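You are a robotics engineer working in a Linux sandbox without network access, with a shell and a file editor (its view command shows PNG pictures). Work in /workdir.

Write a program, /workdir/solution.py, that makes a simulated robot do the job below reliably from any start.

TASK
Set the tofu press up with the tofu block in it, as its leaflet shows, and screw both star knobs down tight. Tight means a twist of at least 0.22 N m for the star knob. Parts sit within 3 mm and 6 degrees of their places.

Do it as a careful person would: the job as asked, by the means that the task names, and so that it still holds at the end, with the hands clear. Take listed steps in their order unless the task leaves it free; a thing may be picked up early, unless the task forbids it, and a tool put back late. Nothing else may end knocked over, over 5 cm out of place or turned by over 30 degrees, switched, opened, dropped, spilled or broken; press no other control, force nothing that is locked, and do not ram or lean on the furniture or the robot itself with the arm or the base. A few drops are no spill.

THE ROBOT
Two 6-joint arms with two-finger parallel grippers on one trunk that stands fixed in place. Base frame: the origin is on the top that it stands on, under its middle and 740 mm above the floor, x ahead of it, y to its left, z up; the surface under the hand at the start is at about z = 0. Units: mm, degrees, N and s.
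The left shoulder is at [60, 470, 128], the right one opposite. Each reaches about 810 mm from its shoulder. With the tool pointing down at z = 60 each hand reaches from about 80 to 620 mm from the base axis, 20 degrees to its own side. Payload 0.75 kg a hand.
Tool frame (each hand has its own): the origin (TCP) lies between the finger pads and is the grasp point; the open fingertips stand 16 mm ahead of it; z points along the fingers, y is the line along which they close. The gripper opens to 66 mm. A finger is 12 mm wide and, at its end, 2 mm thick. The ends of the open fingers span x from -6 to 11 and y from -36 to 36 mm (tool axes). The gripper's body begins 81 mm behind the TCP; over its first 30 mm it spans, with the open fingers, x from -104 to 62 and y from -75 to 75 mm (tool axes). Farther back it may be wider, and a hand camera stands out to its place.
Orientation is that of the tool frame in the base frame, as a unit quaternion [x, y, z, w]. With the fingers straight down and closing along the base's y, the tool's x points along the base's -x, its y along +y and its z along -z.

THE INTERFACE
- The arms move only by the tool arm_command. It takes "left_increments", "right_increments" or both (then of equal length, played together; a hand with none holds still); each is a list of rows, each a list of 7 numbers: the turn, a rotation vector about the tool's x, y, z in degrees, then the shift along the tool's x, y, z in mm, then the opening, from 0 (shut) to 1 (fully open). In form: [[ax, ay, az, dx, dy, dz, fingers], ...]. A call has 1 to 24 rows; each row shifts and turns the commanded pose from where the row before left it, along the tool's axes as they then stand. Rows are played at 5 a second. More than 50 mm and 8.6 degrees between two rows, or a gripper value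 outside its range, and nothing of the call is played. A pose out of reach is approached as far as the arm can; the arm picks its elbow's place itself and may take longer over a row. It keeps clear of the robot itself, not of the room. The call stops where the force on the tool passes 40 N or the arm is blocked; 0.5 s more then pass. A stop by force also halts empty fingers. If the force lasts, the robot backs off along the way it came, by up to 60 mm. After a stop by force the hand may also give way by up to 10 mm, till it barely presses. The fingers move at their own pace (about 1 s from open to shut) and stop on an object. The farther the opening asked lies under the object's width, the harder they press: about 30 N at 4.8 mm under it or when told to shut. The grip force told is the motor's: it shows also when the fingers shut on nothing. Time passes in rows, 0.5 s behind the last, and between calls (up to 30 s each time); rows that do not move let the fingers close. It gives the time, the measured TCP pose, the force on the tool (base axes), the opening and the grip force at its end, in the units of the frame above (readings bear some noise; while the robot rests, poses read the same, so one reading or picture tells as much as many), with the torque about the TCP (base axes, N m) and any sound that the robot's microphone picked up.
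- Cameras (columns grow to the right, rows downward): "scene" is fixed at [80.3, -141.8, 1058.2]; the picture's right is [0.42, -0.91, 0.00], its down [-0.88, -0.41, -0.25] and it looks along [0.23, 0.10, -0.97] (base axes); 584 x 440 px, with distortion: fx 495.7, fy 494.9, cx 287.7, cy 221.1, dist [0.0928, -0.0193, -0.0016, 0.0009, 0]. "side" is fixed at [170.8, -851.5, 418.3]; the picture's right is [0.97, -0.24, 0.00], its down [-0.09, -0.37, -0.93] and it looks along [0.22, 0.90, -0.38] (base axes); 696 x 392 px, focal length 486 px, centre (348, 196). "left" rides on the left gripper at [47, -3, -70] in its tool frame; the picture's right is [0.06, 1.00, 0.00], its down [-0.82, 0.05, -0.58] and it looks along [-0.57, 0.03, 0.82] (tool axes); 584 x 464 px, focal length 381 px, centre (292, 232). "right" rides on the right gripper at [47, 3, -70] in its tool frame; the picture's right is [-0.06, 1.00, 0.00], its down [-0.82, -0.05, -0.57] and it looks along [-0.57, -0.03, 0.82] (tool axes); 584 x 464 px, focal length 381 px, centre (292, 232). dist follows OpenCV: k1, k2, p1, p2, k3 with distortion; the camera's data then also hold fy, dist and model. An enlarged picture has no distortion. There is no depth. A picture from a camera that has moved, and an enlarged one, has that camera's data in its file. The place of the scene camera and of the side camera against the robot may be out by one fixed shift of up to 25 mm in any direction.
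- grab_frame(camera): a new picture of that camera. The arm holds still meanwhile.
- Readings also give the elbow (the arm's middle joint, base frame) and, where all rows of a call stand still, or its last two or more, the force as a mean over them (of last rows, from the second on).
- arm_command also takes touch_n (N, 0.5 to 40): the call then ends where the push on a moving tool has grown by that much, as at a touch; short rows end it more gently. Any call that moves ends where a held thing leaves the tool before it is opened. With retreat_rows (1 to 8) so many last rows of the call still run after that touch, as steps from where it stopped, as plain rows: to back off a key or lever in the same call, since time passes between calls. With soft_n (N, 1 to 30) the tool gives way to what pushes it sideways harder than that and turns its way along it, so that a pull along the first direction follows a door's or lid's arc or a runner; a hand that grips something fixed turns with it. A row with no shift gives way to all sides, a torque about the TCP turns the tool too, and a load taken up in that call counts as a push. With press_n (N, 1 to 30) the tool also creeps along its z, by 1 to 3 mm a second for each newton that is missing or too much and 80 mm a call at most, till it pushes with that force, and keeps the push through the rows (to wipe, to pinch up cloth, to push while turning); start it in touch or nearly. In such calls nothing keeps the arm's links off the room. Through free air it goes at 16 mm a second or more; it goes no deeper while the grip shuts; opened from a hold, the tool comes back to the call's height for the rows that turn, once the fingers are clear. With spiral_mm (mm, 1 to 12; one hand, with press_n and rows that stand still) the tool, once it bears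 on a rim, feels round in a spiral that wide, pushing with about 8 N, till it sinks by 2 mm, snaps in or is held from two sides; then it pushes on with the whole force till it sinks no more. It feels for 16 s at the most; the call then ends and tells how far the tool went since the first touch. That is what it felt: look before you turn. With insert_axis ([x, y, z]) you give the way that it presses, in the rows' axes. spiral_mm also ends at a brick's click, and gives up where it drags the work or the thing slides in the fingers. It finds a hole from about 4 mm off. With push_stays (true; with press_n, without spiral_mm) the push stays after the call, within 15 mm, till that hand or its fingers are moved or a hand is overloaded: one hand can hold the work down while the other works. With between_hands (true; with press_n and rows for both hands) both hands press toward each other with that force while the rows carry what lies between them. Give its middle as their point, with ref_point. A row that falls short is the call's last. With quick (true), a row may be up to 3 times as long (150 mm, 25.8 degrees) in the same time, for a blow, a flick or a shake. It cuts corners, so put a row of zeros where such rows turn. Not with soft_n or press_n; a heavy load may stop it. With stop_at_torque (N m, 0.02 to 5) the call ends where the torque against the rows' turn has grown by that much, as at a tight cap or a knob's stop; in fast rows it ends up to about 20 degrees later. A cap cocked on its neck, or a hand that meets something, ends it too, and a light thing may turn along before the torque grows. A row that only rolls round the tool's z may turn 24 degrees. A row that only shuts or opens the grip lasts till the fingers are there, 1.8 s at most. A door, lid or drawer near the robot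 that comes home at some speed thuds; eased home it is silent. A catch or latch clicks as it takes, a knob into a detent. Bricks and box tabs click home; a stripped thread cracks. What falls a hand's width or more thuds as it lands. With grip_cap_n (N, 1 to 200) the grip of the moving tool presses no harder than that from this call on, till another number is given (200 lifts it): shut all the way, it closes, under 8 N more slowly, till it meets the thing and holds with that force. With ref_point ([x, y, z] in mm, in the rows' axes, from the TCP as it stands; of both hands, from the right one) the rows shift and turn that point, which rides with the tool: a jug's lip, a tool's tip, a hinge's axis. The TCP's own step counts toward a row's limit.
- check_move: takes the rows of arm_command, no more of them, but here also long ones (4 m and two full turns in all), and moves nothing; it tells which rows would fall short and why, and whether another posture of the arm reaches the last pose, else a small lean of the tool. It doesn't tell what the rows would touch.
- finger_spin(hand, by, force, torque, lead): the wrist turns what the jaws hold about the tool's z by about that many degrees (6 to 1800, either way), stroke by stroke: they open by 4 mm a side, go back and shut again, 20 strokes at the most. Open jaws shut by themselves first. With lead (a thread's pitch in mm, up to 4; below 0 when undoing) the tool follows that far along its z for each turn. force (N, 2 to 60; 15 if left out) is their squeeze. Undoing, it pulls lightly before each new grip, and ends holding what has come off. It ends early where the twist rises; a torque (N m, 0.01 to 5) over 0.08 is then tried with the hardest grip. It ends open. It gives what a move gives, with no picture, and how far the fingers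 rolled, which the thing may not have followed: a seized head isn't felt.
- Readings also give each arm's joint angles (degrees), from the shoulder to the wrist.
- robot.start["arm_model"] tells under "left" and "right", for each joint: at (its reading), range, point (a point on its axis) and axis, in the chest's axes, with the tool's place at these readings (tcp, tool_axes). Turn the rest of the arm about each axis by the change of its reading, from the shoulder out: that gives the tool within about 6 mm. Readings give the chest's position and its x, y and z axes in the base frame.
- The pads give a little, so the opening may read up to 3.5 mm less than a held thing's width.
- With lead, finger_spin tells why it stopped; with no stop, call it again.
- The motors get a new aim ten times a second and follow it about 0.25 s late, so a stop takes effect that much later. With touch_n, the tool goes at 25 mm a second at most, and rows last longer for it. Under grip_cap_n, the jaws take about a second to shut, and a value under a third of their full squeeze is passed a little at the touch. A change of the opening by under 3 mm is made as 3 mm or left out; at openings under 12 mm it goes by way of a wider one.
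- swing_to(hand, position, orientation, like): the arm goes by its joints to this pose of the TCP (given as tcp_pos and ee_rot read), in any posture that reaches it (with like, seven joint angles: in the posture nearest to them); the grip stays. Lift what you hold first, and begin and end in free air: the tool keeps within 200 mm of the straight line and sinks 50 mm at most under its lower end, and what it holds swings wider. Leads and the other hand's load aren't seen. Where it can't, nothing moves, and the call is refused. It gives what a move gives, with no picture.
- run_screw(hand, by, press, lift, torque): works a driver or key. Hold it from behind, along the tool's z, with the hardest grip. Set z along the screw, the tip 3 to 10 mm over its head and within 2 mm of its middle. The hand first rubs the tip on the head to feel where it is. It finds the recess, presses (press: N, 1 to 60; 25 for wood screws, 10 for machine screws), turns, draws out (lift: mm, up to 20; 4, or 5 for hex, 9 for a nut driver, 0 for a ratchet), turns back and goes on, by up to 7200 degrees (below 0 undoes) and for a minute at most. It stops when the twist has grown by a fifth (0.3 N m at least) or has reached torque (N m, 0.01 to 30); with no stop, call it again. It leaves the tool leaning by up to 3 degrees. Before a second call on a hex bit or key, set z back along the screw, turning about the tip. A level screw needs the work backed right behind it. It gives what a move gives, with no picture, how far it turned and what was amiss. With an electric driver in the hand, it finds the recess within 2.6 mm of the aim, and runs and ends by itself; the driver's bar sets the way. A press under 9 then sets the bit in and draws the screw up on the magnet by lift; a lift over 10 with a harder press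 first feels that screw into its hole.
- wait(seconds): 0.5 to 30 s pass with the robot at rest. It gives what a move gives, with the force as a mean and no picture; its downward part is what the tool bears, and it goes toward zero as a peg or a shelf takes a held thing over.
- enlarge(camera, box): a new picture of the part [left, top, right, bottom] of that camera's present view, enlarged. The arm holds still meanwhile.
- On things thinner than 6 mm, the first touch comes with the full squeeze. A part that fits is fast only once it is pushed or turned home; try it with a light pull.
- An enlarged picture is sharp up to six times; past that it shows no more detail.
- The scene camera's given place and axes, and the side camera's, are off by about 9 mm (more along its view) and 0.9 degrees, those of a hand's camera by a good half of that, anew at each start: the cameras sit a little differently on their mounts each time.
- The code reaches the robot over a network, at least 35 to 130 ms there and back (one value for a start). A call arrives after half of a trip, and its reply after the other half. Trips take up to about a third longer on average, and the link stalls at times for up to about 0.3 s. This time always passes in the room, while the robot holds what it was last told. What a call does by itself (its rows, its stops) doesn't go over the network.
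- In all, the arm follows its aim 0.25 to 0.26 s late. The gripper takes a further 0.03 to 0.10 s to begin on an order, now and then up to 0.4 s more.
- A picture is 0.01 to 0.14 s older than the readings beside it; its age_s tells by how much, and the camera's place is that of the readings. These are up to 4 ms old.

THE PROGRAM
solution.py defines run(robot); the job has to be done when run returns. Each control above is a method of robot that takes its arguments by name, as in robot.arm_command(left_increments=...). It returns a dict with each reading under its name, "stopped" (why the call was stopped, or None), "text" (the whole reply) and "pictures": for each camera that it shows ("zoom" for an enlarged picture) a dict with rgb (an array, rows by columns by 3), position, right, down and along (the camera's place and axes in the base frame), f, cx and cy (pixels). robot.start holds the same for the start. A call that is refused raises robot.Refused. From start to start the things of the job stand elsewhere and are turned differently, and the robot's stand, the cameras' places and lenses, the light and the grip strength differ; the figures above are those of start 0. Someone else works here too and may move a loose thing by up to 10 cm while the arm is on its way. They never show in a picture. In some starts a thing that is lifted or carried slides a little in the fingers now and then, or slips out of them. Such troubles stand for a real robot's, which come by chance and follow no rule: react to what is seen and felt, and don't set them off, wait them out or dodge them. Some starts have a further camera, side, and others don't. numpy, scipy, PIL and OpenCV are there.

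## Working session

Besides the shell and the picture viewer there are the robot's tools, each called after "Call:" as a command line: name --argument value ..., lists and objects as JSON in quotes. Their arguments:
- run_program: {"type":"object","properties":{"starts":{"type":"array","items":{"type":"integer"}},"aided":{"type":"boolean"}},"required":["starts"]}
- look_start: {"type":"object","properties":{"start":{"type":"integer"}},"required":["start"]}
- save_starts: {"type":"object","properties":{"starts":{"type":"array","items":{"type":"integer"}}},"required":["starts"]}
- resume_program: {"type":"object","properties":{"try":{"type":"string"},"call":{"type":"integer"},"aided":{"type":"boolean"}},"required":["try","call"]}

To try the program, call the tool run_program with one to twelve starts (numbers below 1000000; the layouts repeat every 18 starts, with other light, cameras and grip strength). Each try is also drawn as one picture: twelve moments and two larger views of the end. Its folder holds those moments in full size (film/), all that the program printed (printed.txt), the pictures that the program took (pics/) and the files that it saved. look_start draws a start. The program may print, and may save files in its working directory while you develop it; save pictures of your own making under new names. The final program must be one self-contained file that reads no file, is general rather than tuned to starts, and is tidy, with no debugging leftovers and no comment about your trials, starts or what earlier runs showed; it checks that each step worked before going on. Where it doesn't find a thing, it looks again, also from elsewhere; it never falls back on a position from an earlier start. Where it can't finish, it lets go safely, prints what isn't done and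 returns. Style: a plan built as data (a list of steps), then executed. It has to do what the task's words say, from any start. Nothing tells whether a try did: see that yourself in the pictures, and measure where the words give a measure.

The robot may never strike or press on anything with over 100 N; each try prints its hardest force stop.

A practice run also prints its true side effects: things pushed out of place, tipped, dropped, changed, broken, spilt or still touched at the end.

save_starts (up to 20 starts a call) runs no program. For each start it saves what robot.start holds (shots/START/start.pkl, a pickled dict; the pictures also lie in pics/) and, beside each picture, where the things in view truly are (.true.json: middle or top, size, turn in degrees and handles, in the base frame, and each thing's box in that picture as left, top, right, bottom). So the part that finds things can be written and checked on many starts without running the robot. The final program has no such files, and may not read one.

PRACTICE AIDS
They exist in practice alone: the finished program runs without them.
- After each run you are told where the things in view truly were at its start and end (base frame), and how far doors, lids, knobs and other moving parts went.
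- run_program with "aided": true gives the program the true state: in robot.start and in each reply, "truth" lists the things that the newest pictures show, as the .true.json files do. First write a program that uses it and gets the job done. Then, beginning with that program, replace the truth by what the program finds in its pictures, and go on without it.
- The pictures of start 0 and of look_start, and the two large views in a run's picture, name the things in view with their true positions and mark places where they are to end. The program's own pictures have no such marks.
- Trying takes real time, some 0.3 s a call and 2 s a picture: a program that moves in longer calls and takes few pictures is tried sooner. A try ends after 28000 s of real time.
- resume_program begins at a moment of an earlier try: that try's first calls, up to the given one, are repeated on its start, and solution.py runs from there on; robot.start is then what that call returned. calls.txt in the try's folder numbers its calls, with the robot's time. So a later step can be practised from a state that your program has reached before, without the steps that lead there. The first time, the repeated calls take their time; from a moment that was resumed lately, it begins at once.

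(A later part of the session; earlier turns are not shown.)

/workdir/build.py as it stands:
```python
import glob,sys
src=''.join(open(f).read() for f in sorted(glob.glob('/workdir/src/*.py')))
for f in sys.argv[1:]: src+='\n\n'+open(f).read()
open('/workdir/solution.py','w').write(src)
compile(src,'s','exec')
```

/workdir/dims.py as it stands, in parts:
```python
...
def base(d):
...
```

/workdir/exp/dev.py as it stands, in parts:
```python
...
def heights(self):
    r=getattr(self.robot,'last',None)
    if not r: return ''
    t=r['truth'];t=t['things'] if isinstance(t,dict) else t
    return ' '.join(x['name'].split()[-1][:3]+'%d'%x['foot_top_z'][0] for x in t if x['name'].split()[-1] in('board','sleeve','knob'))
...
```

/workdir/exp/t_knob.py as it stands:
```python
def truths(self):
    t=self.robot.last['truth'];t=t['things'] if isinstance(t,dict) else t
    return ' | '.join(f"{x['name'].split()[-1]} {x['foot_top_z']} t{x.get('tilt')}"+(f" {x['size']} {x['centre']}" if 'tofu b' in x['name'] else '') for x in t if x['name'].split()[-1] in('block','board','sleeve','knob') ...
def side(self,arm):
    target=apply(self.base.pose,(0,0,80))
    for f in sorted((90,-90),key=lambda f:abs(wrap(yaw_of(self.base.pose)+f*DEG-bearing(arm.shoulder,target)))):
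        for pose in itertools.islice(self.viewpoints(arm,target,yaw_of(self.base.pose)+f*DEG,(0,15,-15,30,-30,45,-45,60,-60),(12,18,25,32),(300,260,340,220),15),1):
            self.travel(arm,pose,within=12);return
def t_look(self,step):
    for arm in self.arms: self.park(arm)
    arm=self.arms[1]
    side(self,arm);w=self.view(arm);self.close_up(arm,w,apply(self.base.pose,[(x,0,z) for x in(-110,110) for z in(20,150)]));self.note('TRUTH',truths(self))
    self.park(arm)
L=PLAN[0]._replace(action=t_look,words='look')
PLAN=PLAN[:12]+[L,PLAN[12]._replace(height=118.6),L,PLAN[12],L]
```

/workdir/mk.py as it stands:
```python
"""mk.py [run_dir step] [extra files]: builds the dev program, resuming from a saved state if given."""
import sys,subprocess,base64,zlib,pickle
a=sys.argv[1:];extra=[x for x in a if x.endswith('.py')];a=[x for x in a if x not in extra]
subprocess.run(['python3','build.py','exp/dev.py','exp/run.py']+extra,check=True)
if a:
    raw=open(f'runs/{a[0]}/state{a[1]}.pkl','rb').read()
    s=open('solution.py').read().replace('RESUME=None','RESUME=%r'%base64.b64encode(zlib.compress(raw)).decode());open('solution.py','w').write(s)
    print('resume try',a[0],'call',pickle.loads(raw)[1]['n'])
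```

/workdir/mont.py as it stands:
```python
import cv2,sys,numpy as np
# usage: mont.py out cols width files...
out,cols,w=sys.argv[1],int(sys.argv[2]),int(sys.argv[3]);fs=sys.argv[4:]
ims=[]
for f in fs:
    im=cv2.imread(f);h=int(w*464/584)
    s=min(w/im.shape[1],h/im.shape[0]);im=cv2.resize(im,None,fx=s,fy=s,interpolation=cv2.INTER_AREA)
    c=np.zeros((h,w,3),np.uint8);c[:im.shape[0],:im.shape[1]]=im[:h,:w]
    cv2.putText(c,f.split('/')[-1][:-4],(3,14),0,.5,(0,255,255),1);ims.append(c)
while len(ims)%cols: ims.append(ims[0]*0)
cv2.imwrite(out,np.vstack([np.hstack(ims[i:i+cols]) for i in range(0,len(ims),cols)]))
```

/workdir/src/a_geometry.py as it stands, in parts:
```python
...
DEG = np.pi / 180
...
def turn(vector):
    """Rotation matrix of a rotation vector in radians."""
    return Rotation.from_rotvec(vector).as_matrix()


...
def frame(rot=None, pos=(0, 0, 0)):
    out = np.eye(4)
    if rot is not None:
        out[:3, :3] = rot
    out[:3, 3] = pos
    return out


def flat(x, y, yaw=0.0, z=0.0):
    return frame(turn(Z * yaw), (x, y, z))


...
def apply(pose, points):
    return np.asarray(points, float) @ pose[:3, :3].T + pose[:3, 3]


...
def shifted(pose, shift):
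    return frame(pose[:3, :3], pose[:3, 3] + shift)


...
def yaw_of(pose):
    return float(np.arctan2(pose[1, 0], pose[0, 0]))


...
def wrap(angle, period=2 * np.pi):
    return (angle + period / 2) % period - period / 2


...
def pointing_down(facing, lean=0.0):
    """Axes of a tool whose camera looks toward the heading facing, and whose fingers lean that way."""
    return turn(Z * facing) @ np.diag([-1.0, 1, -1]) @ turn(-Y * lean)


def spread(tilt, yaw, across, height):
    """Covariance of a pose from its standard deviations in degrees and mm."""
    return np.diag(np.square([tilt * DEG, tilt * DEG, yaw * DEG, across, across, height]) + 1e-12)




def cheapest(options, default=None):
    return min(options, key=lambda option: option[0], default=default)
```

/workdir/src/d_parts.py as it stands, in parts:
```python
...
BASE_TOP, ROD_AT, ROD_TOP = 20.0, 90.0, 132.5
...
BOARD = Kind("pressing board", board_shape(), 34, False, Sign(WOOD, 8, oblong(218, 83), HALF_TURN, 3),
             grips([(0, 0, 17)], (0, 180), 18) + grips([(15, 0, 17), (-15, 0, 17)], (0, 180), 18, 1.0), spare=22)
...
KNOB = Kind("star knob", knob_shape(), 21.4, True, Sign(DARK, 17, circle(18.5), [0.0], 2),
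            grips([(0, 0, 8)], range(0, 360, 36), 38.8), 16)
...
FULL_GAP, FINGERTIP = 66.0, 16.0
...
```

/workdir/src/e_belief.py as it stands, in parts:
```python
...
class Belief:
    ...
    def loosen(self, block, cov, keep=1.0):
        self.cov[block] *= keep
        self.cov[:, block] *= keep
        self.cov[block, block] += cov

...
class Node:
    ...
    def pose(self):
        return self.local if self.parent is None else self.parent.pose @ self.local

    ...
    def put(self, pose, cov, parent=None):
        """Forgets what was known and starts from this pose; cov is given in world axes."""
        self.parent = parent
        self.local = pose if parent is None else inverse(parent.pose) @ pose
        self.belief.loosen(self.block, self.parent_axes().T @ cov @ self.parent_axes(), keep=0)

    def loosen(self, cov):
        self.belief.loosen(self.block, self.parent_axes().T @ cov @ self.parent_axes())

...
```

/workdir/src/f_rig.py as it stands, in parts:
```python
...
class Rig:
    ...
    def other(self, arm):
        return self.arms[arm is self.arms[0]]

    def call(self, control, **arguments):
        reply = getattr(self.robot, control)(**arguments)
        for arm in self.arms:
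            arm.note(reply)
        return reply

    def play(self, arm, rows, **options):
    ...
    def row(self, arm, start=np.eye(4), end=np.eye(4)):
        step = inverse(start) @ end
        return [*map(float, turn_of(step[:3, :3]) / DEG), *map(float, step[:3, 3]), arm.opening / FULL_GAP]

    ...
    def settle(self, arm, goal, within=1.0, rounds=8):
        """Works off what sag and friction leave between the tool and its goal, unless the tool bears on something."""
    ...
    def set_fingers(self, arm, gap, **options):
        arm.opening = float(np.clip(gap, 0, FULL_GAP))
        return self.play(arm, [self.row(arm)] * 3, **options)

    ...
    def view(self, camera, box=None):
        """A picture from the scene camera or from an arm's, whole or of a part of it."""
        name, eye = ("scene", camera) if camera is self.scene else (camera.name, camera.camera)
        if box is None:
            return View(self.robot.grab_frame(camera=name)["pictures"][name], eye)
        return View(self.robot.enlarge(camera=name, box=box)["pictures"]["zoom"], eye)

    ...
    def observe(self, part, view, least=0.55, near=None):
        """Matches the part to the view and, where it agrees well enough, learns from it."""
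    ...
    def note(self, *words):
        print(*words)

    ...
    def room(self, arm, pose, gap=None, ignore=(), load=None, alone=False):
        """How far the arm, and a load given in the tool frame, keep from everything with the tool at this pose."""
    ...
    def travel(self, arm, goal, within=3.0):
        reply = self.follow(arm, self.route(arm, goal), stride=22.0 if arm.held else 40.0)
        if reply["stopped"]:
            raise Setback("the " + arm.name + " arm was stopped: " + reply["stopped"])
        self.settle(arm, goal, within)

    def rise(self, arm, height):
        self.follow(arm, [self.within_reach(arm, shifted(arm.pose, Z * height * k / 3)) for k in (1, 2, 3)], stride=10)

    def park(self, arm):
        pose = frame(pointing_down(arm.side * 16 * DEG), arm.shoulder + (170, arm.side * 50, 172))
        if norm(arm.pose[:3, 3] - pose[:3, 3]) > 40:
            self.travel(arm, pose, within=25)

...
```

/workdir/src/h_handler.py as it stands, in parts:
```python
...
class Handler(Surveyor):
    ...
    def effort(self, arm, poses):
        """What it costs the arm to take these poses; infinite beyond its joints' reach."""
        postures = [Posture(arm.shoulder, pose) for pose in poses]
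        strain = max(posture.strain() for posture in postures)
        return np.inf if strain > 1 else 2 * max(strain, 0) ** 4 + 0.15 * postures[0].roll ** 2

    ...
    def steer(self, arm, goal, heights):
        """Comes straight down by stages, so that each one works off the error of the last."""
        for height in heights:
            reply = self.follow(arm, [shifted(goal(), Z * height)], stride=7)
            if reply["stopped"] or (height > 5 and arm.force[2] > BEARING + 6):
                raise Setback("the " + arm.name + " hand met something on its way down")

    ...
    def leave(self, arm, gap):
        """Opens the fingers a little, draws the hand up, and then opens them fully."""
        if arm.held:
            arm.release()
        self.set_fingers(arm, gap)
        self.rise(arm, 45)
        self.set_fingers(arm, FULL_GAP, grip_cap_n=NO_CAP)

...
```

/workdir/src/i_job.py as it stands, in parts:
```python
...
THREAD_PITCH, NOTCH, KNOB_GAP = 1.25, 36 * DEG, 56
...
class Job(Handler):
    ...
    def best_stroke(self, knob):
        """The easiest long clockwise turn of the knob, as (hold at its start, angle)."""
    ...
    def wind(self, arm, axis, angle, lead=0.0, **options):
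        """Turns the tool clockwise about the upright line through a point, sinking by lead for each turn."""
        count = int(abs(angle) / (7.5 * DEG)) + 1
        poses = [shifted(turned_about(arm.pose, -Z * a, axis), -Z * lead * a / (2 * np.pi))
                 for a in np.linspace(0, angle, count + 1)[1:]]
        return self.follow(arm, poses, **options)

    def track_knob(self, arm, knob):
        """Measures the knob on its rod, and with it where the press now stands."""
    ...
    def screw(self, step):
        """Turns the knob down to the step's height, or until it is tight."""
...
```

Call:
resume_program --try "029_start35" --call 901 --aided true

```text
start 35: the program ran to its end; ended at 1329 s after 137 calls; force stops 0; side effects: none; picture: runs/030_start35/film.png
truly, at the start (base frame, mm): press base middle [259.0, 63.0, 66.0], turned -102.0 degrees; drip pan middle [378.0, 320.0, 11.0], turned -83.0 degrees; draining grid middle [136.0, 286.0, 19.0], turned 105.0 degrees; tofu block middle [269.0, 482.0, 25.0], turned -93.0 degrees; pressing board middle [414.0, -257.0, 17.0], turned 20.0 degrees; steel collar middle [391.0, 194.0, 4.0], turned 145.0 degrees; spacer sleeve middle [325.0, -426.0, 12.0], turned -127.0 degrees; steel collar middle [70.0, -253.0, 4.0], turned -120.0 degrees; spacer sleeve middle [419.0, 82.0, 12.0], turned -175.0 degrees; star knob middle [311.0, -120.0, 11.0], turned -144.0 degrees; star knob middle [239.0, -215.0, 11.0], turned 53.0 degrees; tofu press leaflet middle [576.0, 65.0, 133.0], turned -90.0 degrees
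truly, at the end (base frame, mm): press base middle [257.0, 64.0, 66.0], turned -101.0 degrees; drip pan middle [257.0, 64.0, 31.0], turned -101.0 degrees; draining grid middle [257.0, 65.0, 43.0], turned 80.0 degrees; tofu block middle [257.0, 63.0, 51.0], turned 79.0 degrees; pressing board middle [256.0, 64.0, 87.0], turned 80.0 degrees; steel collar middle [272.0, 153.0, 88.0], turned 105.0 degrees; spacer sleeve middle [240.0, -24.0, 104.0], turned -53.0 degrees; steel collar middle [240.0, -24.0, 88.0], turned -151.0 degrees; spacer sleeve middle [272.0, 152.0, 104.0], turned -166.0 degrees; star knob middle [273.0, 152.0, 127.0], turned -50.0 degrees; star knob middle [240.0, -25.0, 131.0], turned -79.0 degrees; tofu dish middle [269.0, 481.0, 5.0], turned -93.0 degrees; salt pot middle [257.0, -740.0, 21.0], turned -90.0 degrees; juice glass middle [347.0, -740.0, 43.0], turned -90.0 degrees; oil cruet middle [367.0, -840.0, 46.0], turned -90.0 degrees
```

```bash
cd /workdir; grep "TRUTH\|turned\|# ==\|Setback" runs/030_start35/fits.txt | sed 's/  */ /g; s/F \[[^]]*\]//; s/base \[[^]]*\]//' | cut -c1-330; ls runs/030_start35/pics | grep right.png | sort -n | tail -5; grep -c . runs/030_start35/calls.txt
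```

```text
# == 12 look call 902 cpu 1
# TRUTH block [32.0, 74.0] t0 [98.0, 56.0, 42.0] [258.0, 63.0, 53.0] | board [74.0, 108.0] t0 | sleeve [96.0, 120.0] t0 | sleeve [96.0, 120.0] t0 | knob [121.0, 142.0] t0 | knob [121.0, 142.0] t0
# == 13 screw the first knob tight call 917 cpu 1
# turned 215 [-0.07]  z 120.6  79.0 boa74 sle96 sle96 kno120 kno121
# turned 216 [-0.04]  z 119.9  78.9 boa73 sle95 sle95 kno119 kno121
# turned 215 [-0.07]  z 119.3  78.7 boa72 sle94 sle94 kno118 kno121
# turned 216 [-0.04]  z 118.6  78.7 boa72 sle94 sle94 kno118 kno121
# == 14 look call 973 cpu 3
# TRUTH block [31.0, 73.0] t0 [98.0, 56.0, 42.0] [257.0, 63.0, 52.0] | board [72.0, 106.0] t0 | sleeve [94.0, 118.0] t0 | sleeve [94.0, 118.0] t0 | knob [118.0, 139.0] t0 | knob [121.0, 142.0] t0
# == 15 screw the first knob tight call 987 cpu 3
# turned 215 [-0.04]  z 118.0  79.0 boa71 sle93 sle93 kno117 kno121
# turned 183 [0.01, (179.5, -0.06, ''), (181.2, -0.05, ''), (182.6, -0.22, ''), (182.6, -0.46, '')]  z 117.5  78.8 boa70 sle92 sle92 kno116 kno121
# == 16 look call 1023 cpu 4
# TRUTH block [30.0, 72.0] t0 [98.0, 56.0, 42.0] [257.0, 63.0, 51.0] | board [70.0, 104.0] t0 | sleeve [92.0, 116.0] t0 | sleeve [92.0, 116.0] t0 | knob [116.0, 137.0] t0 | knob [121.0, 142.0] t0
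974_right.png
1046_right.png
1097_right.png
1038
```

```bash
cd /workdir; sed -i 's/^PLAN=.*/PLAN=PLAN[:12]+[PLAN[13],L,PLAN[12],L]/' exp/t_knob.py; python3 mk.py 029_start35 12 exp/t_knob.py
```

```text
resume try 029_start35 call 901
```

Call:
resume_program --try "029_start35" --call 901 --aided true

```text
start 35: the program ran to its end; ended at 1320 s after 136 calls; force stops 0; side effects: none; picture: runs/031_start35/film.png
truly, at the start (base frame, mm): press base middle [259.0, 63.0, 66.0], turned -102.0 degrees; drip pan middle [378.0, 320.0, 11.0], turned -83.0 degrees; draining grid middle [136.0, 286.0, 19.0], turned 105.0 degrees; tofu block middle [269.0, 482.0, 25.0], turned -93.0 degrees; pressing board middle [414.0, -257.0, 17.0], turned 20.0 degrees; steel collar middle [391.0, 194.0, 4.0], turned 145.0 degrees; spacer sleeve middle [325.0, -426.0, 12.0], turned -127.0 degrees; steel collar middle [70.0, -253.0, 4.0], turned -120.0 degrees; spacer sleeve middle [419.0, 82.0, 12.0], turned -175.0 degrees; star knob middle [311.0, -120.0, 11.0], turned -144.0 degrees; star knob middle [239.0, -215.0, 11.0], turned 53.0 degrees; tofu press leaflet middle [576.0, 65.0, 133.0], turned -90.0 degrees
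truly, at the end (base frame, mm): press base middle [257.0, 63.0, 66.0], turned -101.0 degrees; drip pan middle [258.0, 63.0, 31.0], turned -101.0 degrees; draining grid middle [258.0, 64.0, 43.0], turned 79.0 degrees; tofu block middle [258.0, 62.0, 51.0], turned 79.0 degrees; pressing board middle [257.0, 63.0, 87.0], turned 79.0 degrees; steel collar middle [273.0, 151.0, 89.0], turned 107.0 degrees; spacer sleeve middle [240.0, -25.0, 104.0], turned -54.0 degrees; steel collar middle [241.0, -25.0, 88.0], turned -152.0 degrees; spacer sleeve middle [274.0, 151.0, 105.0], turned -165.0 degrees; star knob middle [274.0, 151.0, 130.0], turned -95.0 degrees; star knob middle [240.0, -25.0, 127.0], turned 105.0 degrees; tofu dish middle [269.0, 481.0, 5.0], turned -93.0 degrees; salt pot middle [257.0, -740.0, 21.0], turned -90.0 degrees; juice glass middle [347.0, -740.0, 43.0], turned -90.0 degrees; oil cruet middle [367.0, -840.0, 46.0], turned -90.0 degrees
```

```bash
cd /workdir; cat > kl <<'E'
#!/bin/bash
grep "TRUTH\|turned\|# ==\|Setback\|NOTE" runs/$1/fits.txt | sed 's/  */ /g; s/F \[[^]]*\]//; s/base \[[^]]*\]//' | cut -c1-${2:-330}; sed 's/ *$//' runs/$1/printed.txt | grep -A12 Traceback | grep -v '^ *[~^]*$' | cut -c1-200
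E
chmod +x kl; ./kl 031_start35
```

```text
# == 12 screw the second knob tight call 902 cpu 0
# turned 216 [-0.04]  z 120.8  79.0 boa74 sle96 sle96 kno121 kno120
# turned 216 [-0.05]  z 120.1  79.0 boa73 sle95 sle95 kno121 kno119
# turned 215 [-0.0]  z 119.4  79.1 boa72 sle94 sle94 kno121 kno118
# turned 216 [-0.08]  z 118.9  79.0 boa72 sle94 sle94 kno121 kno118
# turned 216 [-0.04]  z 118.1  79.0 boa71 sle93 sle93 kno121 kno117
# turned 183 [0.04, (179.9, -0.04, ''), (182.2, -0.03, ''), (182.8, -0.3, ''), (182.8, -0.58, '')]  z 117.4  78.9 boa70 sle92 sle92 kno121 kno116
# == 13 look call 981 cpu 2
# TRUTH block [30.0, 72.0] t0 [98.0, 56.0, 42.0] [258.0, 62.0, 51.0] | board [70.0, 104.0] t0 | sleeve [92.0, 116.0] t0 | sleeve [92.0, 116.0] t0 | knob [121.0, 142.0] t0 | knob [116.0, 137.0] t0
# == 14 screw the first knob tight call 995 cpu 3
# turned 218 [0.28, (210.1, 0.05, ''), (210.2, -0.29, ''), (211.6, -0.31, ''), (213.7, -0.33, ''), (215.8, -0.32, ''), (217.5, -0.35, ''), (218.2, -0.54, '')]  z 120.8  79.0 boa70 sle92 sle92 kno120 kno116
# == 15 look call 1021 cpu 3
# TRUTH block [30.0, 72.0] t0 [98.0, 56.0, 42.0] [258.0, 62.0, 51.0] | board [70.0, 105.0] t0 | sleeve [92.0, 116.0] t0 | sleeve [93.0, 117.0] t0 | knob [120.0, 141.0] t0 | knob [116.0, 137.0] t0
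```

```bash
cd /workdir; sed -i '/^PLAN=/d' exp/t_knob.py; cat >> exp/t_knob.py <<'E'
def one(self,step):
    self.screw(step._replace(height=self.seated[KNOB.name,step.rod].local[2,3]-0.4))
A=PLAN[12]._replace(action=one);B=PLAN[13]._replace(action=one)
E
cat > exp/p.py <<'E'
PLAN=PLAN[:12]+[A,B]*6+[L]
E
python3 mk.py 029_start35 12 exp/t_knob.py exp/p.py; grep -h "grip tofu\|CONFIRM\|Setback" runs/029_start36/fits.txt runs/029_start35/fits.txt | sed 's/  */ /g' | cut -c1-150
```

```text
resume try 029_start35 call 901
# CONFIRM drip pan True [ 0.51 -0.26 0.06 0.12]
# CONFIRM draining grid True [1.31 0.52 0.14 0.3 ]
# grip tofu block 46.7 6.0 [ 1.23 -0.16 31.33] [-0.3 0. 4.2]
# CONFIRM tofu block True [0.58 0.35 0.58 1.52]
# CONFIRM pressing board True [ 2.74 -0.31 0.16 0.46]
# Setback: the pressing board does not sit right
# CONFIRM pressing board True [1.83 0.49 0.13 0.58]
# CONFIRM steel collar True [0.74 0.45 0. 0.78]
# CONFIRM steel collar True [0.38 0.36 0. 0.35]
# CONFIRM spacer sleeve True [0.4 0.59 0. 0.24]
# CONFIRM spacer sleeve True [0.35 0.94 0. 0.09]
# CONFIRM star knob True [ 0.48 -0.38 0. 0.51]
# CONFIRM star knob True [ 0.23 -0.99 0. 0.53]
# Setback: the drip pan sits awkwardly in the fingers
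# CONFIRM drip pan True [ 1.3 -0.58 0.07 0.09]
# CONFIRM draining grid True [ 0.85 -0.67 0.13 0.23]
# grip tofu block 46.8 7.2 [-1.15 -1.58 30.16] [0. 0.5 1.1]
# CONFIRM tofu block True [1.67 0.18 0.33 1.51]
# Setback: the pressing board is not where it was
# CONFIRM pressing board True [ 0.92 -0.83 0.06 0.82]
# CONFIRM steel collar True [0.66 0.02 0. 0.57]
# CONFIRM steel collar True [0.25 0.76 0. 1.23]
# CONFIRM spacer sleeve True [0.34 0.53 0. 0.11]
# CONFIRM spacer sleeve True [0.25 0.94 0. 0.11]
# CONFIRM star knob True [ 0.18 -0.45 0. 0.39]
# CONFIRM star knob True [ 0.33 -0.11 0. 1.12]
```

Call:
resume_program --try "029_start35" --call 901 --aided true

```text
start 35: the program ran to its end; ended at 1617 s after 319 calls; force stops 0; side effects: none; picture: runs/032_start35/film.png
truly, at the start (base frame, mm): press base middle [259.0, 63.0, 66.0], turned -102.0 degrees; drip pan middle [378.0, 320.0, 11.0], turned -83.0 degrees; draining grid middle [136.0, 286.0, 19.0], turned 105.0 degrees; tofu block middle [269.0, 482.0, 25.0], turned -93.0 degrees; pressing board middle [414.0, -257.0, 17.0], turned 20.0 degrees; steel collar middle [391.0, 194.0, 4.0], turned 145.0 degrees; spacer sleeve middle [325.0, -426.0, 12.0], turned -127.0 degrees; steel collar middle [70.0, -253.0, 4.0], turned -120.0 degrees; spacer sleeve middle [419.0, 82.0, 12.0], turned -175.0 degrees; star knob middle [311.0, -120.0, 11.0], turned -144.0 degrees; star knob middle [239.0, -215.0, 11.0], turned 53.0 degrees; tofu press leaflet middle [576.0, 65.0, 133.0], turned -90.0 degrees
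truly, at the end (base frame, mm): press base middle [257.0, 63.0, 66.0], turned -101.0 degrees; drip pan middle [257.0, 63.0, 31.0], turned -101.0 degrees; draining grid middle [257.0, 63.0, 43.0], turned 79.0 degrees; tofu block middle [257.0, 62.0, 51.0], turned 79.0 degrees; pressing board middle [256.0, 63.0, 87.0], turned 79.0 degrees; steel collar middle [273.0, 152.0, 88.0], turned 105.0 degrees; spacer sleeve middle [240.0, -25.0, 104.0], turned -53.0 degrees; steel collar middle [240.0, -25.0, 88.0], turned -151.0 degrees; spacer sleeve middle [273.0, 150.0, 104.0], turned -167.0 degrees; star knob middle [274.0, 151.0, 127.0], turned 10.0 degrees; star knob middle [240.0, -25.0, 127.0], turned 104.0 degrees; tofu dish middle [269.0, 481.0, 5.0], turned -93.0 degrees; salt pot middle [257.0, -740.0, 21.0], turned -90.0 degrees; juice glass middle [347.0, -740.0, 43.0], turned -90.0 degrees; oil cruet middle [367.0, -840.0, 46.0], turned -90.0 degrees
```

```bash
cd /workdir; ./kl 032_start35
```

```text
# == 12 screw the first knob tight call 902 cpu 0
# turned 215 [-0.08]  z 120.6  79.0 boa74 sle96 sle96 kno120 kno121
# == 13 screw the second knob tight call 930 cpu 1
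# turned 215 [-0.06]  z 120.8  79.0 boa74 sle96 sle96 kno120 kno120
# == 14 screw the first knob tight call 953 cpu 2
# turned 216 [-0.05]  z 119.8  79.0 boa73 sle95 sle95 kno119 kno120
# == 15 screw the second knob tight call 980 cpu 3
# turned 215 [-0.03]  z 120.2  78.8 boa73 sle95 sle95 kno119 kno119
# == 16 screw the first knob tight call 1002 cpu 4
# turned 216 [-0.05]  z 119.2  78.9 boa72 sle94 sle94 kno118 kno119
# == 17 screw the second knob tight call 1029 cpu 4
# turned 216 [-0.06]  z 119.5  79.0 boa72 sle94 sle94 kno118 kno118
# == 18 screw the first knob tight call 1053 cpu 5
# turned 216 [-0.05]  z 118.4  78.7 boa72 sle94 sle94 kno118 kno118
# == 19 screw the second knob tight call 1079 cpu 6
# turned 216 [-0.06]  z 118.7  79.1 boa72 sle94 sle94 kno118 kno118
# == 20 screw the first knob tight call 1102 cpu 7
# turned 216 [-0.04]  z 117.7  78.8 boa71 sle93 sle93 kno117 kno118
# == 21 screw the second knob tight call 1129 cpu 9
# turned 216 [-0.04]  z 117.9  79.0 boa71 sle93 sle93 kno117 kno117
# == 22 screw the first knob tight call 1156 cpu 9
# turned 117 [0.01, (115.4, -0.03, ''), (117.3, -0.14, ''), (117.3, -0.35, ''), (117.4, -0.65, '')]  z 117.0  78.6 boa70 sle93 sle92 kno116 kno117
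# == 23 screw the second knob tight call 1182 cpu 11
# turned 180 [0.05, (180.3, -0.03, ''), (180.3, -0.37, ''), (180.5, -0.63, '')]  z 117.2  78.9 boa70 sle92 sle92 kno116 kno116
# == 24 look call 1205 cpu 11
# TRUTH block [30.0, 72.0] t0 [98.0, 56.0, 42.0] [257.0, 62.0, 51.0] | board [70.0, 104.0] t0 | sleeve [92.0, 116.0] t0 | sleeve [92.0, 116.0] t0 | knob [116.0, 137.0] t0 | knob [116.0, 137.0] t0
```

```bash
cd /workdir; cat >> exp/t_knob.py <<'E'
def back(self,step):
    knob=self.seated[KNOB.name,step.rod];hold,angle=self.best_stroke(knob)
    arm,facing=hold.arm,yaw_of(knob.local)-angle
    def goal():
        spin=facing+wrap(yaw_of(knob.local)-facing,NOTCH)
        return frame(self.base.pose[:3,:3]@turn(Z*spin),knob.pose[:3,3])@hold.local
    self.park(self.other(arm));self.travel(arm,shifted(goal(),Z*35));self.track_knob(arm,knob)
    self.set_fingers(arm,KNOB_GAP);self.steer(arm,goal,(20,10,3))
    for _ in range(step.height):
        self.track_knob(arm,knob);self.settle(arm,goal(),within=1.0,rounds=5);self.set_fingers(arm,0)
        log=[]
        for k in range(5): self.wind(arm,knob.pose[:3,3],-2*DEG);log.append(round(arm.twist,2))
        self.wind(arm,knob.pose[:3,3],-angle+10*DEG,THREAD_PITCH);self.note('NOTE back',log,round(arm.twist,2),self.heights())
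        self.set_fingers(arm,KNOB_GAP)
        knob.put(self.base.pose@flat(step.rod*ROD_AT,0,yaw_of(knob.local)+angle,knob.local[2,3]+THREAD_PITCH*angle/(2*np.pi)),spread(0.7,5,0.3,0.7),self.base)
        self.wind(arm,knob.pose[:3,3],angle)
    self.leave(arm,KNOB_GAP)
def BACK(i,n): return PLAN[i]._replace(action=back,height=n,words='back')
E
cat > exp/p.py <<'E'
PLAN=PLAN[:12]+[L,PLAN[12],L,PLAN[13],L]
E
python3 mk.py 029_start36 12 exp/t_knob.py exp/p.py
```

```text
resume try 029_start36 call 997
```

Call:
resume_program --try "029_start36" --call 997 --aided true

```text
start 36: the program ran to its end; ended at 1386 s after 93 calls; force stops 0; side effects: none; picture: runs/033_start36/film.png
truly, at the start (base frame, mm): press base middle [406.0, 10.0, 66.0], turned -83.0 degrees; drip pan middle [366.0, 241.0, 11.0], turned -105.0 degrees; draining grid middle [153.0, 69.0, 19.0], turned -53.0 degrees; tofu block middle [410.0, 428.0, 25.0], turned -78.0 degrees; pressing board middle [441.0, -236.0, 17.0], turned -85.0 degrees; steel collar middle [252.0, -123.0, 4.0], turned 68.0 degrees; spacer sleeve middle [647.0, -235.0, 12.0], turned -127.0 degrees; steel collar middle [179.0, -302.0, 4.0], turned -48.0 degrees; spacer sleeve middle [275.0, -51.0, 12.0], turned -139.0 degrees; star knob middle [323.0, -210.0, 11.0], turned -86.0 degrees; star knob middle [381.0, -415.0, 11.0], turned -90.0 degrees; tofu press leaflet middle [613.0, 43.0, 133.0], turned -90.0 degrees
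truly, at the end (base frame, mm): press base middle [401.0, 8.0, 66.0], turned -82.0 degrees; drip pan middle [401.0, 8.0, 31.0], turned -82.0 degrees; draining grid middle [401.0, 7.0, 43.0], turned -82.0 degrees; tofu block middle [401.0, 9.0, 53.0], turned -83.0 degrees; pressing board middle [402.0, 7.0, 91.0], turned -83.0 degrees; steel collar middle [412.0, -80.0, 92.0], turned 58.0 degrees; spacer sleeve middle [390.0, 97.0, 108.0], turned -50.0 degrees; steel collar middle [389.0, 98.0, 92.0], turned -27.0 degrees; spacer sleeve middle [412.0, -81.0, 108.0], turned -126.0 degrees; star knob middle [412.0, -81.0, 131.0], turned 22.0 degrees; star knob middle [389.0, 97.0, 131.0], turned 127.0 degrees; tofu dish middle [411.0, 428.0, 5.0], turned -78.0 degrees; juice glass middle [397.0, -790.0, 43.0], turned -90.0 degrees
```

```bash
cd /workdir; ./kl 033_start36
```

```text
# == 12 look call 998 cpu 1
# TRUTH block [32.0, 74.0] t0 [98.0, 56.0, 42.0] [404.0, 8.0, 53.0] | board [74.0, 109.0] t0 | sleeve [96.0, 120.0] t0 | sleeve [96.0, 120.0] t0 | knob [121.0, 142.0] t0 | knob [121.0, 142.0] t0
# == 13 screw the first knob tight call 1003 cpu 1
# turned 216 [-0.07]  z 121.3  -82.9 boa74 sle96 sle96 kno121 kno121
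# turned 106 [0.19, (93.7, -0.04, ''), (94.6, -0.21, ''), (96.6, -0.23, ''), (98.5, -0.3, ''), (100.1, -0.26, ''), (102.1, -0.37, ''), (103.9, -0.37, ''), (105.5, -0.42, '')]  z 120.5  -83.1 boa74 sle96 sle96 kno120 kno121
# == 14 look call 1038 cpu 2
# TRUTH block [32.0, 74.0] t0 [98.0, 56.0, 42.0] [403.0, 8.0, 53.0] | board [74.0, 109.0] t0 | sleeve [97.0, 121.0] t0 | sleeve [96.0, 120.0] t0 | knob [120.0, 141.0] t0 | knob [121.0, 142.0] t0
# == 15 screw the second knob tight call 1043 cpu 2
# turned 215 [-0.02]  z 120.8  -83.0 boa74 sle97 sle96 kno120 kno121
# turned 87 [0.15, (73.1, -0.04, ''), (74.3, -0.23, ''), (76.6, -0.28, ''), (78.0, -0.29, ''), (79.7, -0.31, ''), (81.6, -0.37, ''), (83.6, -0.36, ''), (85.0, -0.36, ''), (86.9, -0.45, '')]  z 120.0  -82.6 boa74 sle96 sle96 kno120 kno120
# == 16 look call 1084 cpu 3
# TRUTH block [32.0, 74.0] t0 [98.0, 56.0, 42.0] [401.0, 9.0, 53.0] | board [74.0, 108.0] t0 | sleeve [96.0, 120.0] t0 | sleeve [96.0, 120.0] t0 | knob [120.0, 141.0] t0 | knob [120.0, 141.0] t0
```

```bash
cd /workdir; for r in 033_start36 030_start35; do ls runs/$r/pics | grep "png" | sort -n | tail -32 | tr '\n' ' '; echo; done
```

```text
1061_right.png 1062_zoom.png 1067_right.png 1068_zoom.png 1073_right.png 1074_zoom.png 1081_right.png 1082_zoom.png 1102_right.png 1103_zoom.png 1107_left.png 1108_zoom.png 1113_left.png 1114_zoom.png 1123_left.png 1124_zoom.png 1149_right.png 1150_zoom.png 1152_scene.png 
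974_right.png 975_zoom.png 979_left.png 980_zoom.png 985_left.png 986_zoom.png 995_left.png 996_zoom.png 1006_left.png 1007_zoom.png 1016_left.png 1017_zoom.png 1029_left.png 1030_zoom.png 1046_right.png 1047_zoom.png 1051_left.png 1052_zoom.png 1057_left.png 1058_zoom.png 1066_left.png 1067_zoom.png 1097_right.png 1098_zoom.png 1100_scene.png 
```

```bash
cd /workdir; python3 mont.py tmp/m.png 2 584 runs/033_start36/pics/1062_zoom.png runs/033_start36/pics/1150_zoom.png runs/030_start35/pics/975_zoom.png runs/030_start35/pics/1098_zoom.png
```

```text
(no output)
```

View /workdir/tmp/m.png

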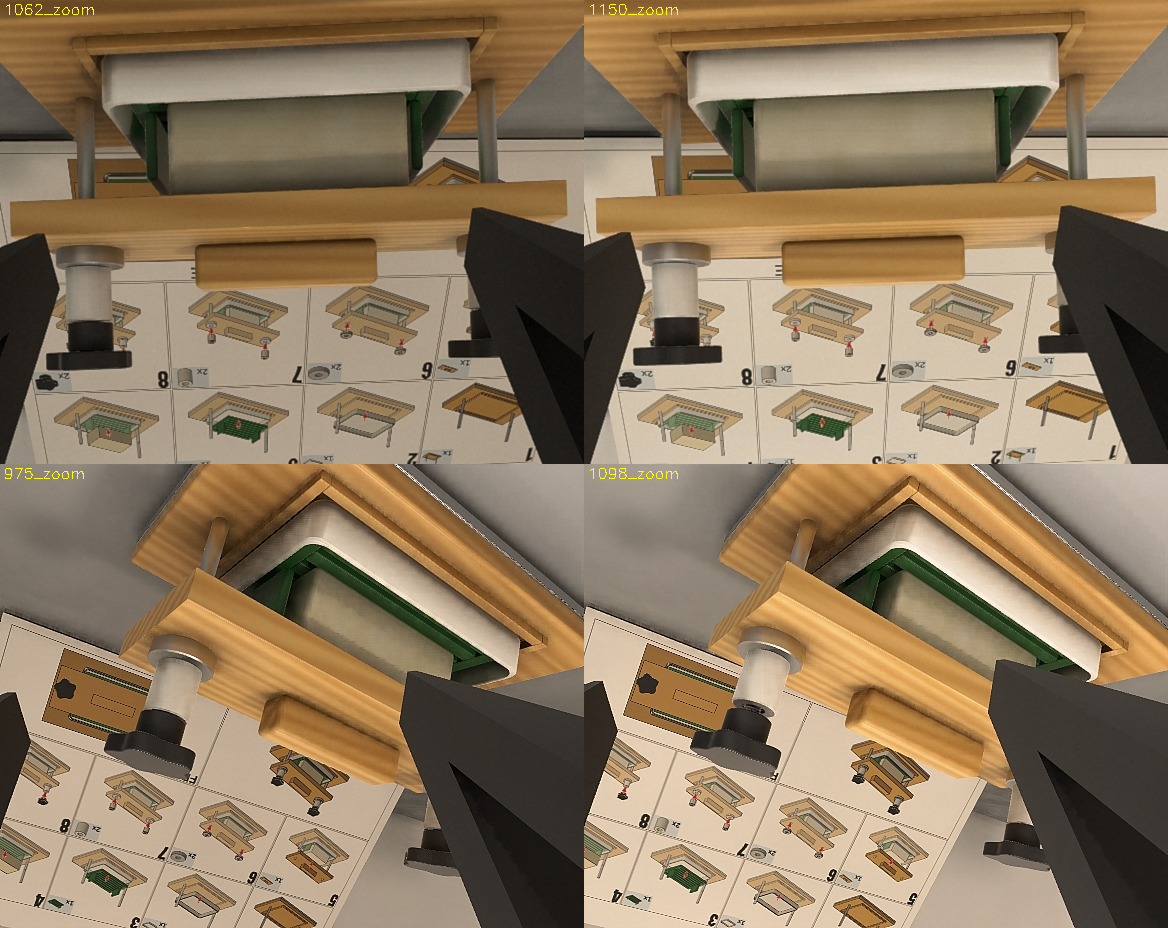

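```bash
cd /workdir; cat >> exp/t_knob.py <<'E'
def t_push(self,step):
    board=self.seated[BOARD.name,0]
    for arm in self.arms: self.park(arm)
    eye,arm=self.arms[1],self.arms[0]
    side(self,eye)
    def gauge(tag):
        w=self.view(eye);self.observe(self.base,w,least=0.4);board.loosen(spread(0.3,0.2,0.3,2));self.observe(board,w,least=0.4)
        self.note('NOTE',tag,'board',round(board.local[2,3],2),'tool',round(arm.pose[2,3],1),'F',round(arm.force[2],1),truths(self)[:70])
    gauge('free')
    poses=[frame(pointing_down(yaw_of(self.base.pose)+f*DEG,l*DEG),apply(board.pose,(0,0,34+16))) for l in(0,10,20) for f in range(0,360,30)]
    goal=cheapest([(self.effort(arm,[p])-0.05*self.room(arm,p,0,[board]),p) for p in poses])[1]
    self.set_fingers(arm,0);self.travel(arm,shifted(goal,Z*45));self.steer(arm,lambda:goal,(20,10,4));self.settle(arm,shifted(goal,Z*3));gauge('over')
    for n in step.height:
        self.play(arm,[self.row(arm)]*12,press_n=n,push_stays=True);gauge(n)
    self.rise(arm,40);gauge('off');self.call('wait',seconds=10);gauge('later')
    self.set_fingers(arm,FULL_GAP);self.park(arm);self.park(eye)
def PUSH(*ns): return PLAN[0]._replace(action=t_push,height=ns,words='push')
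E
cat > exp/p.py <<'E'
PLAN=PLAN[:12]+[PUSH(1,2,3,4,6,8),PLAN[12],L]
E
python3 mk.py 029_start36 12 exp/t_knob.py exp/p.py
```

```text
resume try 029_start36 call 997
```

Call:
resume_program --try "029_start36" --call 997 --aided true

```text
start 36: the program ran to its end; ended at 1380 s after 80 calls; force stops 0; side effects: none; picture: runs/034_start36/film.png
truly, at the start (base frame, mm): press base middle [406.0, 10.0, 66.0], turned -83.0 degrees; drip pan middle [366.0, 241.0, 11.0], turned -105.0 degrees; draining grid middle [153.0, 69.0, 19.0], turned -53.0 degrees; tofu block middle [410.0, 428.0, 25.0], turned -78.0 degrees; pressing board middle [441.0, -236.0, 17.0], turned -85.0 degrees; steel collar middle [252.0, -123.0, 4.0], turned 68.0 degrees; spacer sleeve middle [647.0, -235.0, 12.0], turned -127.0 degrees; steel collar middle [179.0, -302.0, 4.0], turned -48.0 degrees; spacer sleeve middle [275.0, -51.0, 12.0], turned -139.0 degrees; star knob middle [323.0, -210.0, 11.0], turned -86.0 degrees; star knob middle [381.0, -415.0, 11.0], turned -90.0 degrees; tofu press leaflet middle [613.0, 43.0, 133.0], turned -90.0 degrees
truly, at the end (base frame, mm): press base middle [404.0, 6.0, 66.0], turned -83.0 degrees; drip pan middle [405.0, 7.0, 31.0], turned -83.0 degrees; draining grid middle [404.0, 5.0, 43.0], turned -83.0 degrees; tofu block middle [405.0, 7.0, 53.0], turned -83.0 degrees; pressing board middle [405.0, 5.0, 91.0], turned -83.0 degrees; steel collar middle [415.0, -82.0, 92.0], turned 57.0 degrees; spacer sleeve middle [393.0, 95.0, 109.0], turned -49.0 degrees; steel collar middle [393.0, 96.0, 93.0], turned -27.0 degrees; spacer sleeve middle [415.0, -83.0, 108.0], turned -126.0 degrees; star knob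 middle [415.0, -83.0, 131.0], turned 19.0 degrees; star knob middle [393.0, 96.0, 132.0], turned 70.0 degrees; tofu dish middle [411.0, 428.0, 5.0], turned -78.0 degrees
```

```bash
cd /workdir; ./kl 034_start36; cat > exp/p.py <<'E'
PLAN=PLAN[:12]+[PLAN[12],PLAN[13],BACK(12,7),L,PLAN[12],L]
E
python3 mk.py 029_start35 12 exp/t_knob.py exp/p.py
```

```text
# == 12 push call 998 cpu 0
# NOTE free board 74.54 tool 294.5 F -1.0 block [32.0, 74.0] t0 [98.0, 56.0, 42.0] [404.0, 8.0, 53.0] | board [7
# NOTE over board 74.73 tool 126.8 F 2.1 block [32.0, 74.0] t0 [98.0, 56.0, 42.0] [404.0, 8.0, 53.0] | board [7
# NOTE 1 board 74.44 tool 127.1 F 1.0 block [32.0, 74.0] t0 [98.0, 56.0, 42.0] [404.0, 8.0, 53.0] | board [7
# NOTE 2 board 75.42 tool 126.8 F 5.6 block [32.0, 74.0] t0 [98.0, 56.0, 42.0] [404.0, 8.0, 53.0] | board [7
# NOTE 3 board 75.22 tool 126.8 F 4.5 block [32.0, 74.0] t0 [98.0, 56.0, 42.0] [404.0, 8.0, 53.0] | board [7
# NOTE 4 board 75.16 tool 126.8 F 4.7 block [32.0, 74.0] t0 [98.0, 56.0, 42.0] [404.0, 8.0, 53.0] | board [7
# NOTE 6 board 74.98 tool 126.7 F 8.7 block [32.0, 74.0] t0 [98.0, 56.0, 42.0] [403.0, 8.0, 53.0] | board [7
# NOTE 8 board 74.95 tool 126.8 F 9.9 block [32.0, 74.0] t0 [98.0, 56.0, 42.0] [403.0, 8.0, 53.0] | board [7
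# NOTE off board 73.73 tool 150.9 F -1.7 block [32.0, 74.0] t0 [98.0, 56.0, 42.0] [403.0, 8.0, 53.0] | board [7
# NOTE later board 73.94 tool 151.9 F -0.7 block [32.0, 74.0] t0 [98.0, 56.0, 42.0] [403.0, 8.0, 53.0] | board [7
# == 13 screw the first knob tight call 1028 cpu 3
# turned 216 [-0.04]  z 121.0  -82.7 boa74 sle96 sle97 kno121 kno121
# turned 107 [0.2, (92.0, -0.07, ''), (93.1, -0.18, ''), (95.2, -0.25, ''), (96.7, -0.28, ''), (98.6, -0.33, ''), (100.9, -0.31, ''), (102.0, -0.36, ''), (104.2, -0.35, ''), (105.8, -0.41, ''), (107.5, -0.46, '')]  z 120.3  -82.3 boa74 sle96 sle96 kno120 kno121
# == 14 look call 1071 cpu 4
# TRUTH block [32.0, 74.0] t0 [98.0, 56.0, 42.0] [405.0, 7.0, 53.0] | board [74.0, 109.0] t0 | sleeve [96.0, 121.0] t0 | sleeve [96.0, 120.0] t0 | knob [120.0, 141.0] t0 | knob [121.0, 142.0] t0
resume try 029_start35 call 901
```

Call:
resume_program --try "029_start35" --call 901 --aided true

```text
start 35: the program ran to its end; ended at 1677 s after 354 calls; force stops 0; side effects: none; picture: runs/035_start35/film.png
truly, at the start (base frame, mm): press base middle [259.0, 63.0, 66.0], turned -102.0 degrees; drip pan middle [378.0, 320.0, 11.0], turned -83.0 degrees; draining grid middle [136.0, 286.0, 19.0], turned 105.0 degrees; tofu block middle [269.0, 482.0, 25.0], turned -93.0 degrees; pressing board middle [414.0, -257.0, 17.0], turned 20.0 degrees; steel collar middle [391.0, 194.0, 4.0], turned 145.0 degrees; spacer sleeve middle [325.0, -426.0, 12.0], turned -127.0 degrees; steel collar middle [70.0, -253.0, 4.0], turned -120.0 degrees; spacer sleeve middle [419.0, 82.0, 12.0], turned -175.0 degrees; star knob middle [311.0, -120.0, 11.0], turned -144.0 degrees; star knob middle [239.0, -215.0, 11.0], turned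 53.0 degrees; tofu press leaflet middle [576.0, 65.0, 133.0], turned -90.0 degrees
truly, at the end (base frame, mm): press base middle [253.0, 69.0, 66.0], turned -98.0 degrees; drip pan middle [254.0, 69.0, 31.0], turned -98.0 degrees; draining grid middle [254.0, 69.0, 43.0], turned 82.0 degrees; tofu block middle [254.0, 68.0, 51.0], turned 82.0 degrees; pressing board middle [253.0, 69.0, 87.0], turned 82.0 degrees; steel collar middle [265.0, 158.0, 88.0], turned 108.0 degrees; spacer sleeve middle [241.0, -20.0, 104.0], turned -51.0 degrees; steel collar middle [241.0, -20.0, 88.0], turned -148.0 degrees; spacer sleeve middle [265.0, 158.0, 104.0], turned -164.0 degrees; star knob middle [265.0, 158.0, 127.0], turned -48.0 degrees; star knob middle [241.0, -20.0, 130.0], turned 64.0 degrees; tofu dish middle [269.0, 481.0, 5.0], turned -93.0 degrees; salt pot middle [257.0, -740.0, 21.0], turned -90.0 degrees; juice glass middle [347.0, -740.0, 43.0], turned -90.0 degrees; oil cruet middle [367.0, -840.0, 46.0], turned -90.0 degrees
```

```bash
cd /workdir; ./kl 035_start35
```

```text
# == 12 screw the first knob tight call 902 cpu 0
# turned 216 [-0.08]  z 120.5  79.0 boa74 sle96 sle96 kno120 kno121
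# turned 216 [-0.04]  z 119.9  78.9 boa73 sle95 sle95 kno119 kno121
# turned 215 [-0.05]  z 119.3  79.5 boa72 sle94 sle94 kno118 kno121
# turned 216 [-0.02]  z 118.5  80.0 boa72 sle94 sle94 kno118 kno121
# turned 215 [-0.03]  z 117.8  80.4 boa71 sle93 sle93 kno117 kno121
# turned 176 [-0.03, (175.5, -0.3, ''), (175.7, -0.57, '')]  z 117.3  80.6 boa70 sle92 sle92 kno116 kno121
# == 13 screw the second knob tight call 981 cpu 2
# turned 220 [0.29, (211.5, 0.01, ''), (211.6, -0.25, ''), (213.3, -0.32, ''), (215.4, -0.32, ''), (217.1, -0.32, ''), (219.0, -0.36, ''), (219.7, -0.53, '')]  z 120.9  81.3 boa70 sle92 sle92 kno116 kno120
# == 14 back call 1009 cpu 3
# NOTE back [0.04, 0.01, 0.06, 0.04, 0.04] 0.02 boa71 sle93 sle93 kno117 kno120
# NOTE back [0.05, 0.07, 0.07, 0.07, 0.03] 0.04 boa72 sle94 sle94 kno118 kno120
# NOTE back [0.04, 0.05, 0.04, 0.04, 0.05] 0.08 boa72 sle94 sle94 kno118 kno120
# NOTE back [0.05, 0.03, 0.07, 0.03, 0.05] -0.01 boa73 sle95 sle95 kno119 kno120
# NOTE back [0.04, 0.03, 0.09, 0.06, 0.05] 0.07 boa74 sle96 sle96 kno120 kno120
# NOTE back [0.04, 0.0, 0.05, 0.06, 0.06] 0.05 boa74 sle96 sle96 kno121 kno120
# NOTE back [0.0, 0.03, 0.06, 0.05, 0.04] 0.07 boa74 sle96 sle96 kno121 kno120
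# == 15 look call 1131 cpu 5
# TRUTH block [32.0, 74.0] t0 [98.0, 56.0, 42.0] [255.0, 67.0, 53.0] | board [74.0, 108.0] t0 | sleeve [96.0, 120.0] t0 | sleeve [96.0, 120.0] t0 | knob [121.0, 142.0] t0 | knob [120.0, 141.0] t0
# == 16 screw the first knob tight call 1146 cpu 5
# turned 216 [-0.04]  z 121.0  81.6 boa74 sle96 sle96 kno121 kno120
# turned 216 [-0.03]  z 120.5  81.7 boa74 sle96 sle96 kno120 kno120
# turned 216 [-0.06]  z 119.9  81.7 boa73 sle95 sle95 kno119 kno120
# turned 216 [-0.03]  z 119.3  81.9 boa72 sle94 sle94 kno118 kno120
# turned 215 [-0.08]  z 118.7  81.9 boa72 sle94 sle94 kno118 kno120
# turned 215 [-0.03]  z 118.0  81.9 boa71 sle93 sle93 kno117 kno120
# turned 215 [-0.06]  z 117.0  82.1 boa70 sle93 sle92 kno116 kno120
# turned 3 [0.05, (2.8, -0.02, ''), (3.4, -0.34, ''), (3.4, -0.59, '')]  z 116.5  81.8 boa70 sle92 sle92 kno116 kno120
# == 17 look call 1240 cpu 7
# TRUTH block [30.0, 72.0] t0 [98.0, 56.0, 42.0] [254.0, 68.0, 51.0] | board [70.0, 104.0] t0 | sleeve [92.0, 116.0] t0 | sleeve [92.0, 116.0] t0 | knob [116.0, 137.0] t0 | knob [120.0, 141.0] t0
```

```bash
cd /workdir; cat > exp/p.py <<'E'
PLAN=PLAN[:12]+[PUSH(1,2,3,4,6,8),PLAN[12],L]
E
python3 mk.py 029_start35 12 exp/t_knob.py exp/p.py
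```

```text
resume try 029_start35 call 901
```

Call:
resume_program --try "029_start35" --call 901 --aided true

```text
start 35: the program ran to its end; ended at 1333 s after 126 calls; force stops 0; side effects: none; picture: runs/036_start35/film.png
truly, at the start (base frame, mm): press base middle [259.0, 63.0, 66.0], turned -102.0 degrees; drip pan middle [378.0, 320.0, 11.0], turned -83.0 degrees; draining grid middle [136.0, 286.0, 19.0], turned 105.0 degrees; tofu block middle [269.0, 482.0, 25.0], turned -93.0 degrees; pressing board middle [414.0, -257.0, 17.0], turned 20.0 degrees; steel collar middle [391.0, 194.0, 4.0], turned 145.0 degrees; spacer sleeve middle [325.0, -426.0, 12.0], turned -127.0 degrees; steel collar middle [70.0, -253.0, 4.0], turned -120.0 degrees; spacer sleeve middle [419.0, 82.0, 12.0], turned -175.0 degrees; star knob middle [311.0, -120.0, 11.0], turned -144.0 degrees; star knob middle [239.0, -215.0, 11.0], turned 53.0 degrees; tofu press leaflet middle [576.0, 65.0, 133.0], turned -90.0 degrees
truly, at the end (base frame, mm): press base middle [255.0, 66.0, 66.0], turned -99.0 degrees; drip pan middle [256.0, 66.0, 31.0], turned -99.0 degrees; draining grid middle [256.0, 66.0, 43.0], turned 81.0 degrees; tofu block middle [257.0, 64.0, 51.0], turned 80.0 degrees; pressing board middle [256.0, 65.0, 87.0], turned 81.0 degrees; steel collar middle [270.0, 154.0, 88.0], turned 106.0 degrees; spacer sleeve middle [241.0, -22.0, 104.0], turned -52.0 degrees; steel collar middle [241.0, -23.0, 88.0], turned -150.0 degrees; spacer sleeve middle [270.0, 154.0, 104.0], turned -165.0 degrees; star knob middle [270.0, 155.0, 127.0], turned -49.0 degrees; star knob middle [241.0, -23.0, 131.0], turned -78.0 degrees; tofu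 dish middle [269.0, 481.0, 5.0], turned -93.0 degrees; salt pot middle [257.0, -740.0, 21.0], turned -90.0 degrees; juice glass middle [347.0, -740.0, 43.0], turned -90.0 degrees; oil cruet middle [367.0, -840.0, 46.0], turned -90.0 degrees
```

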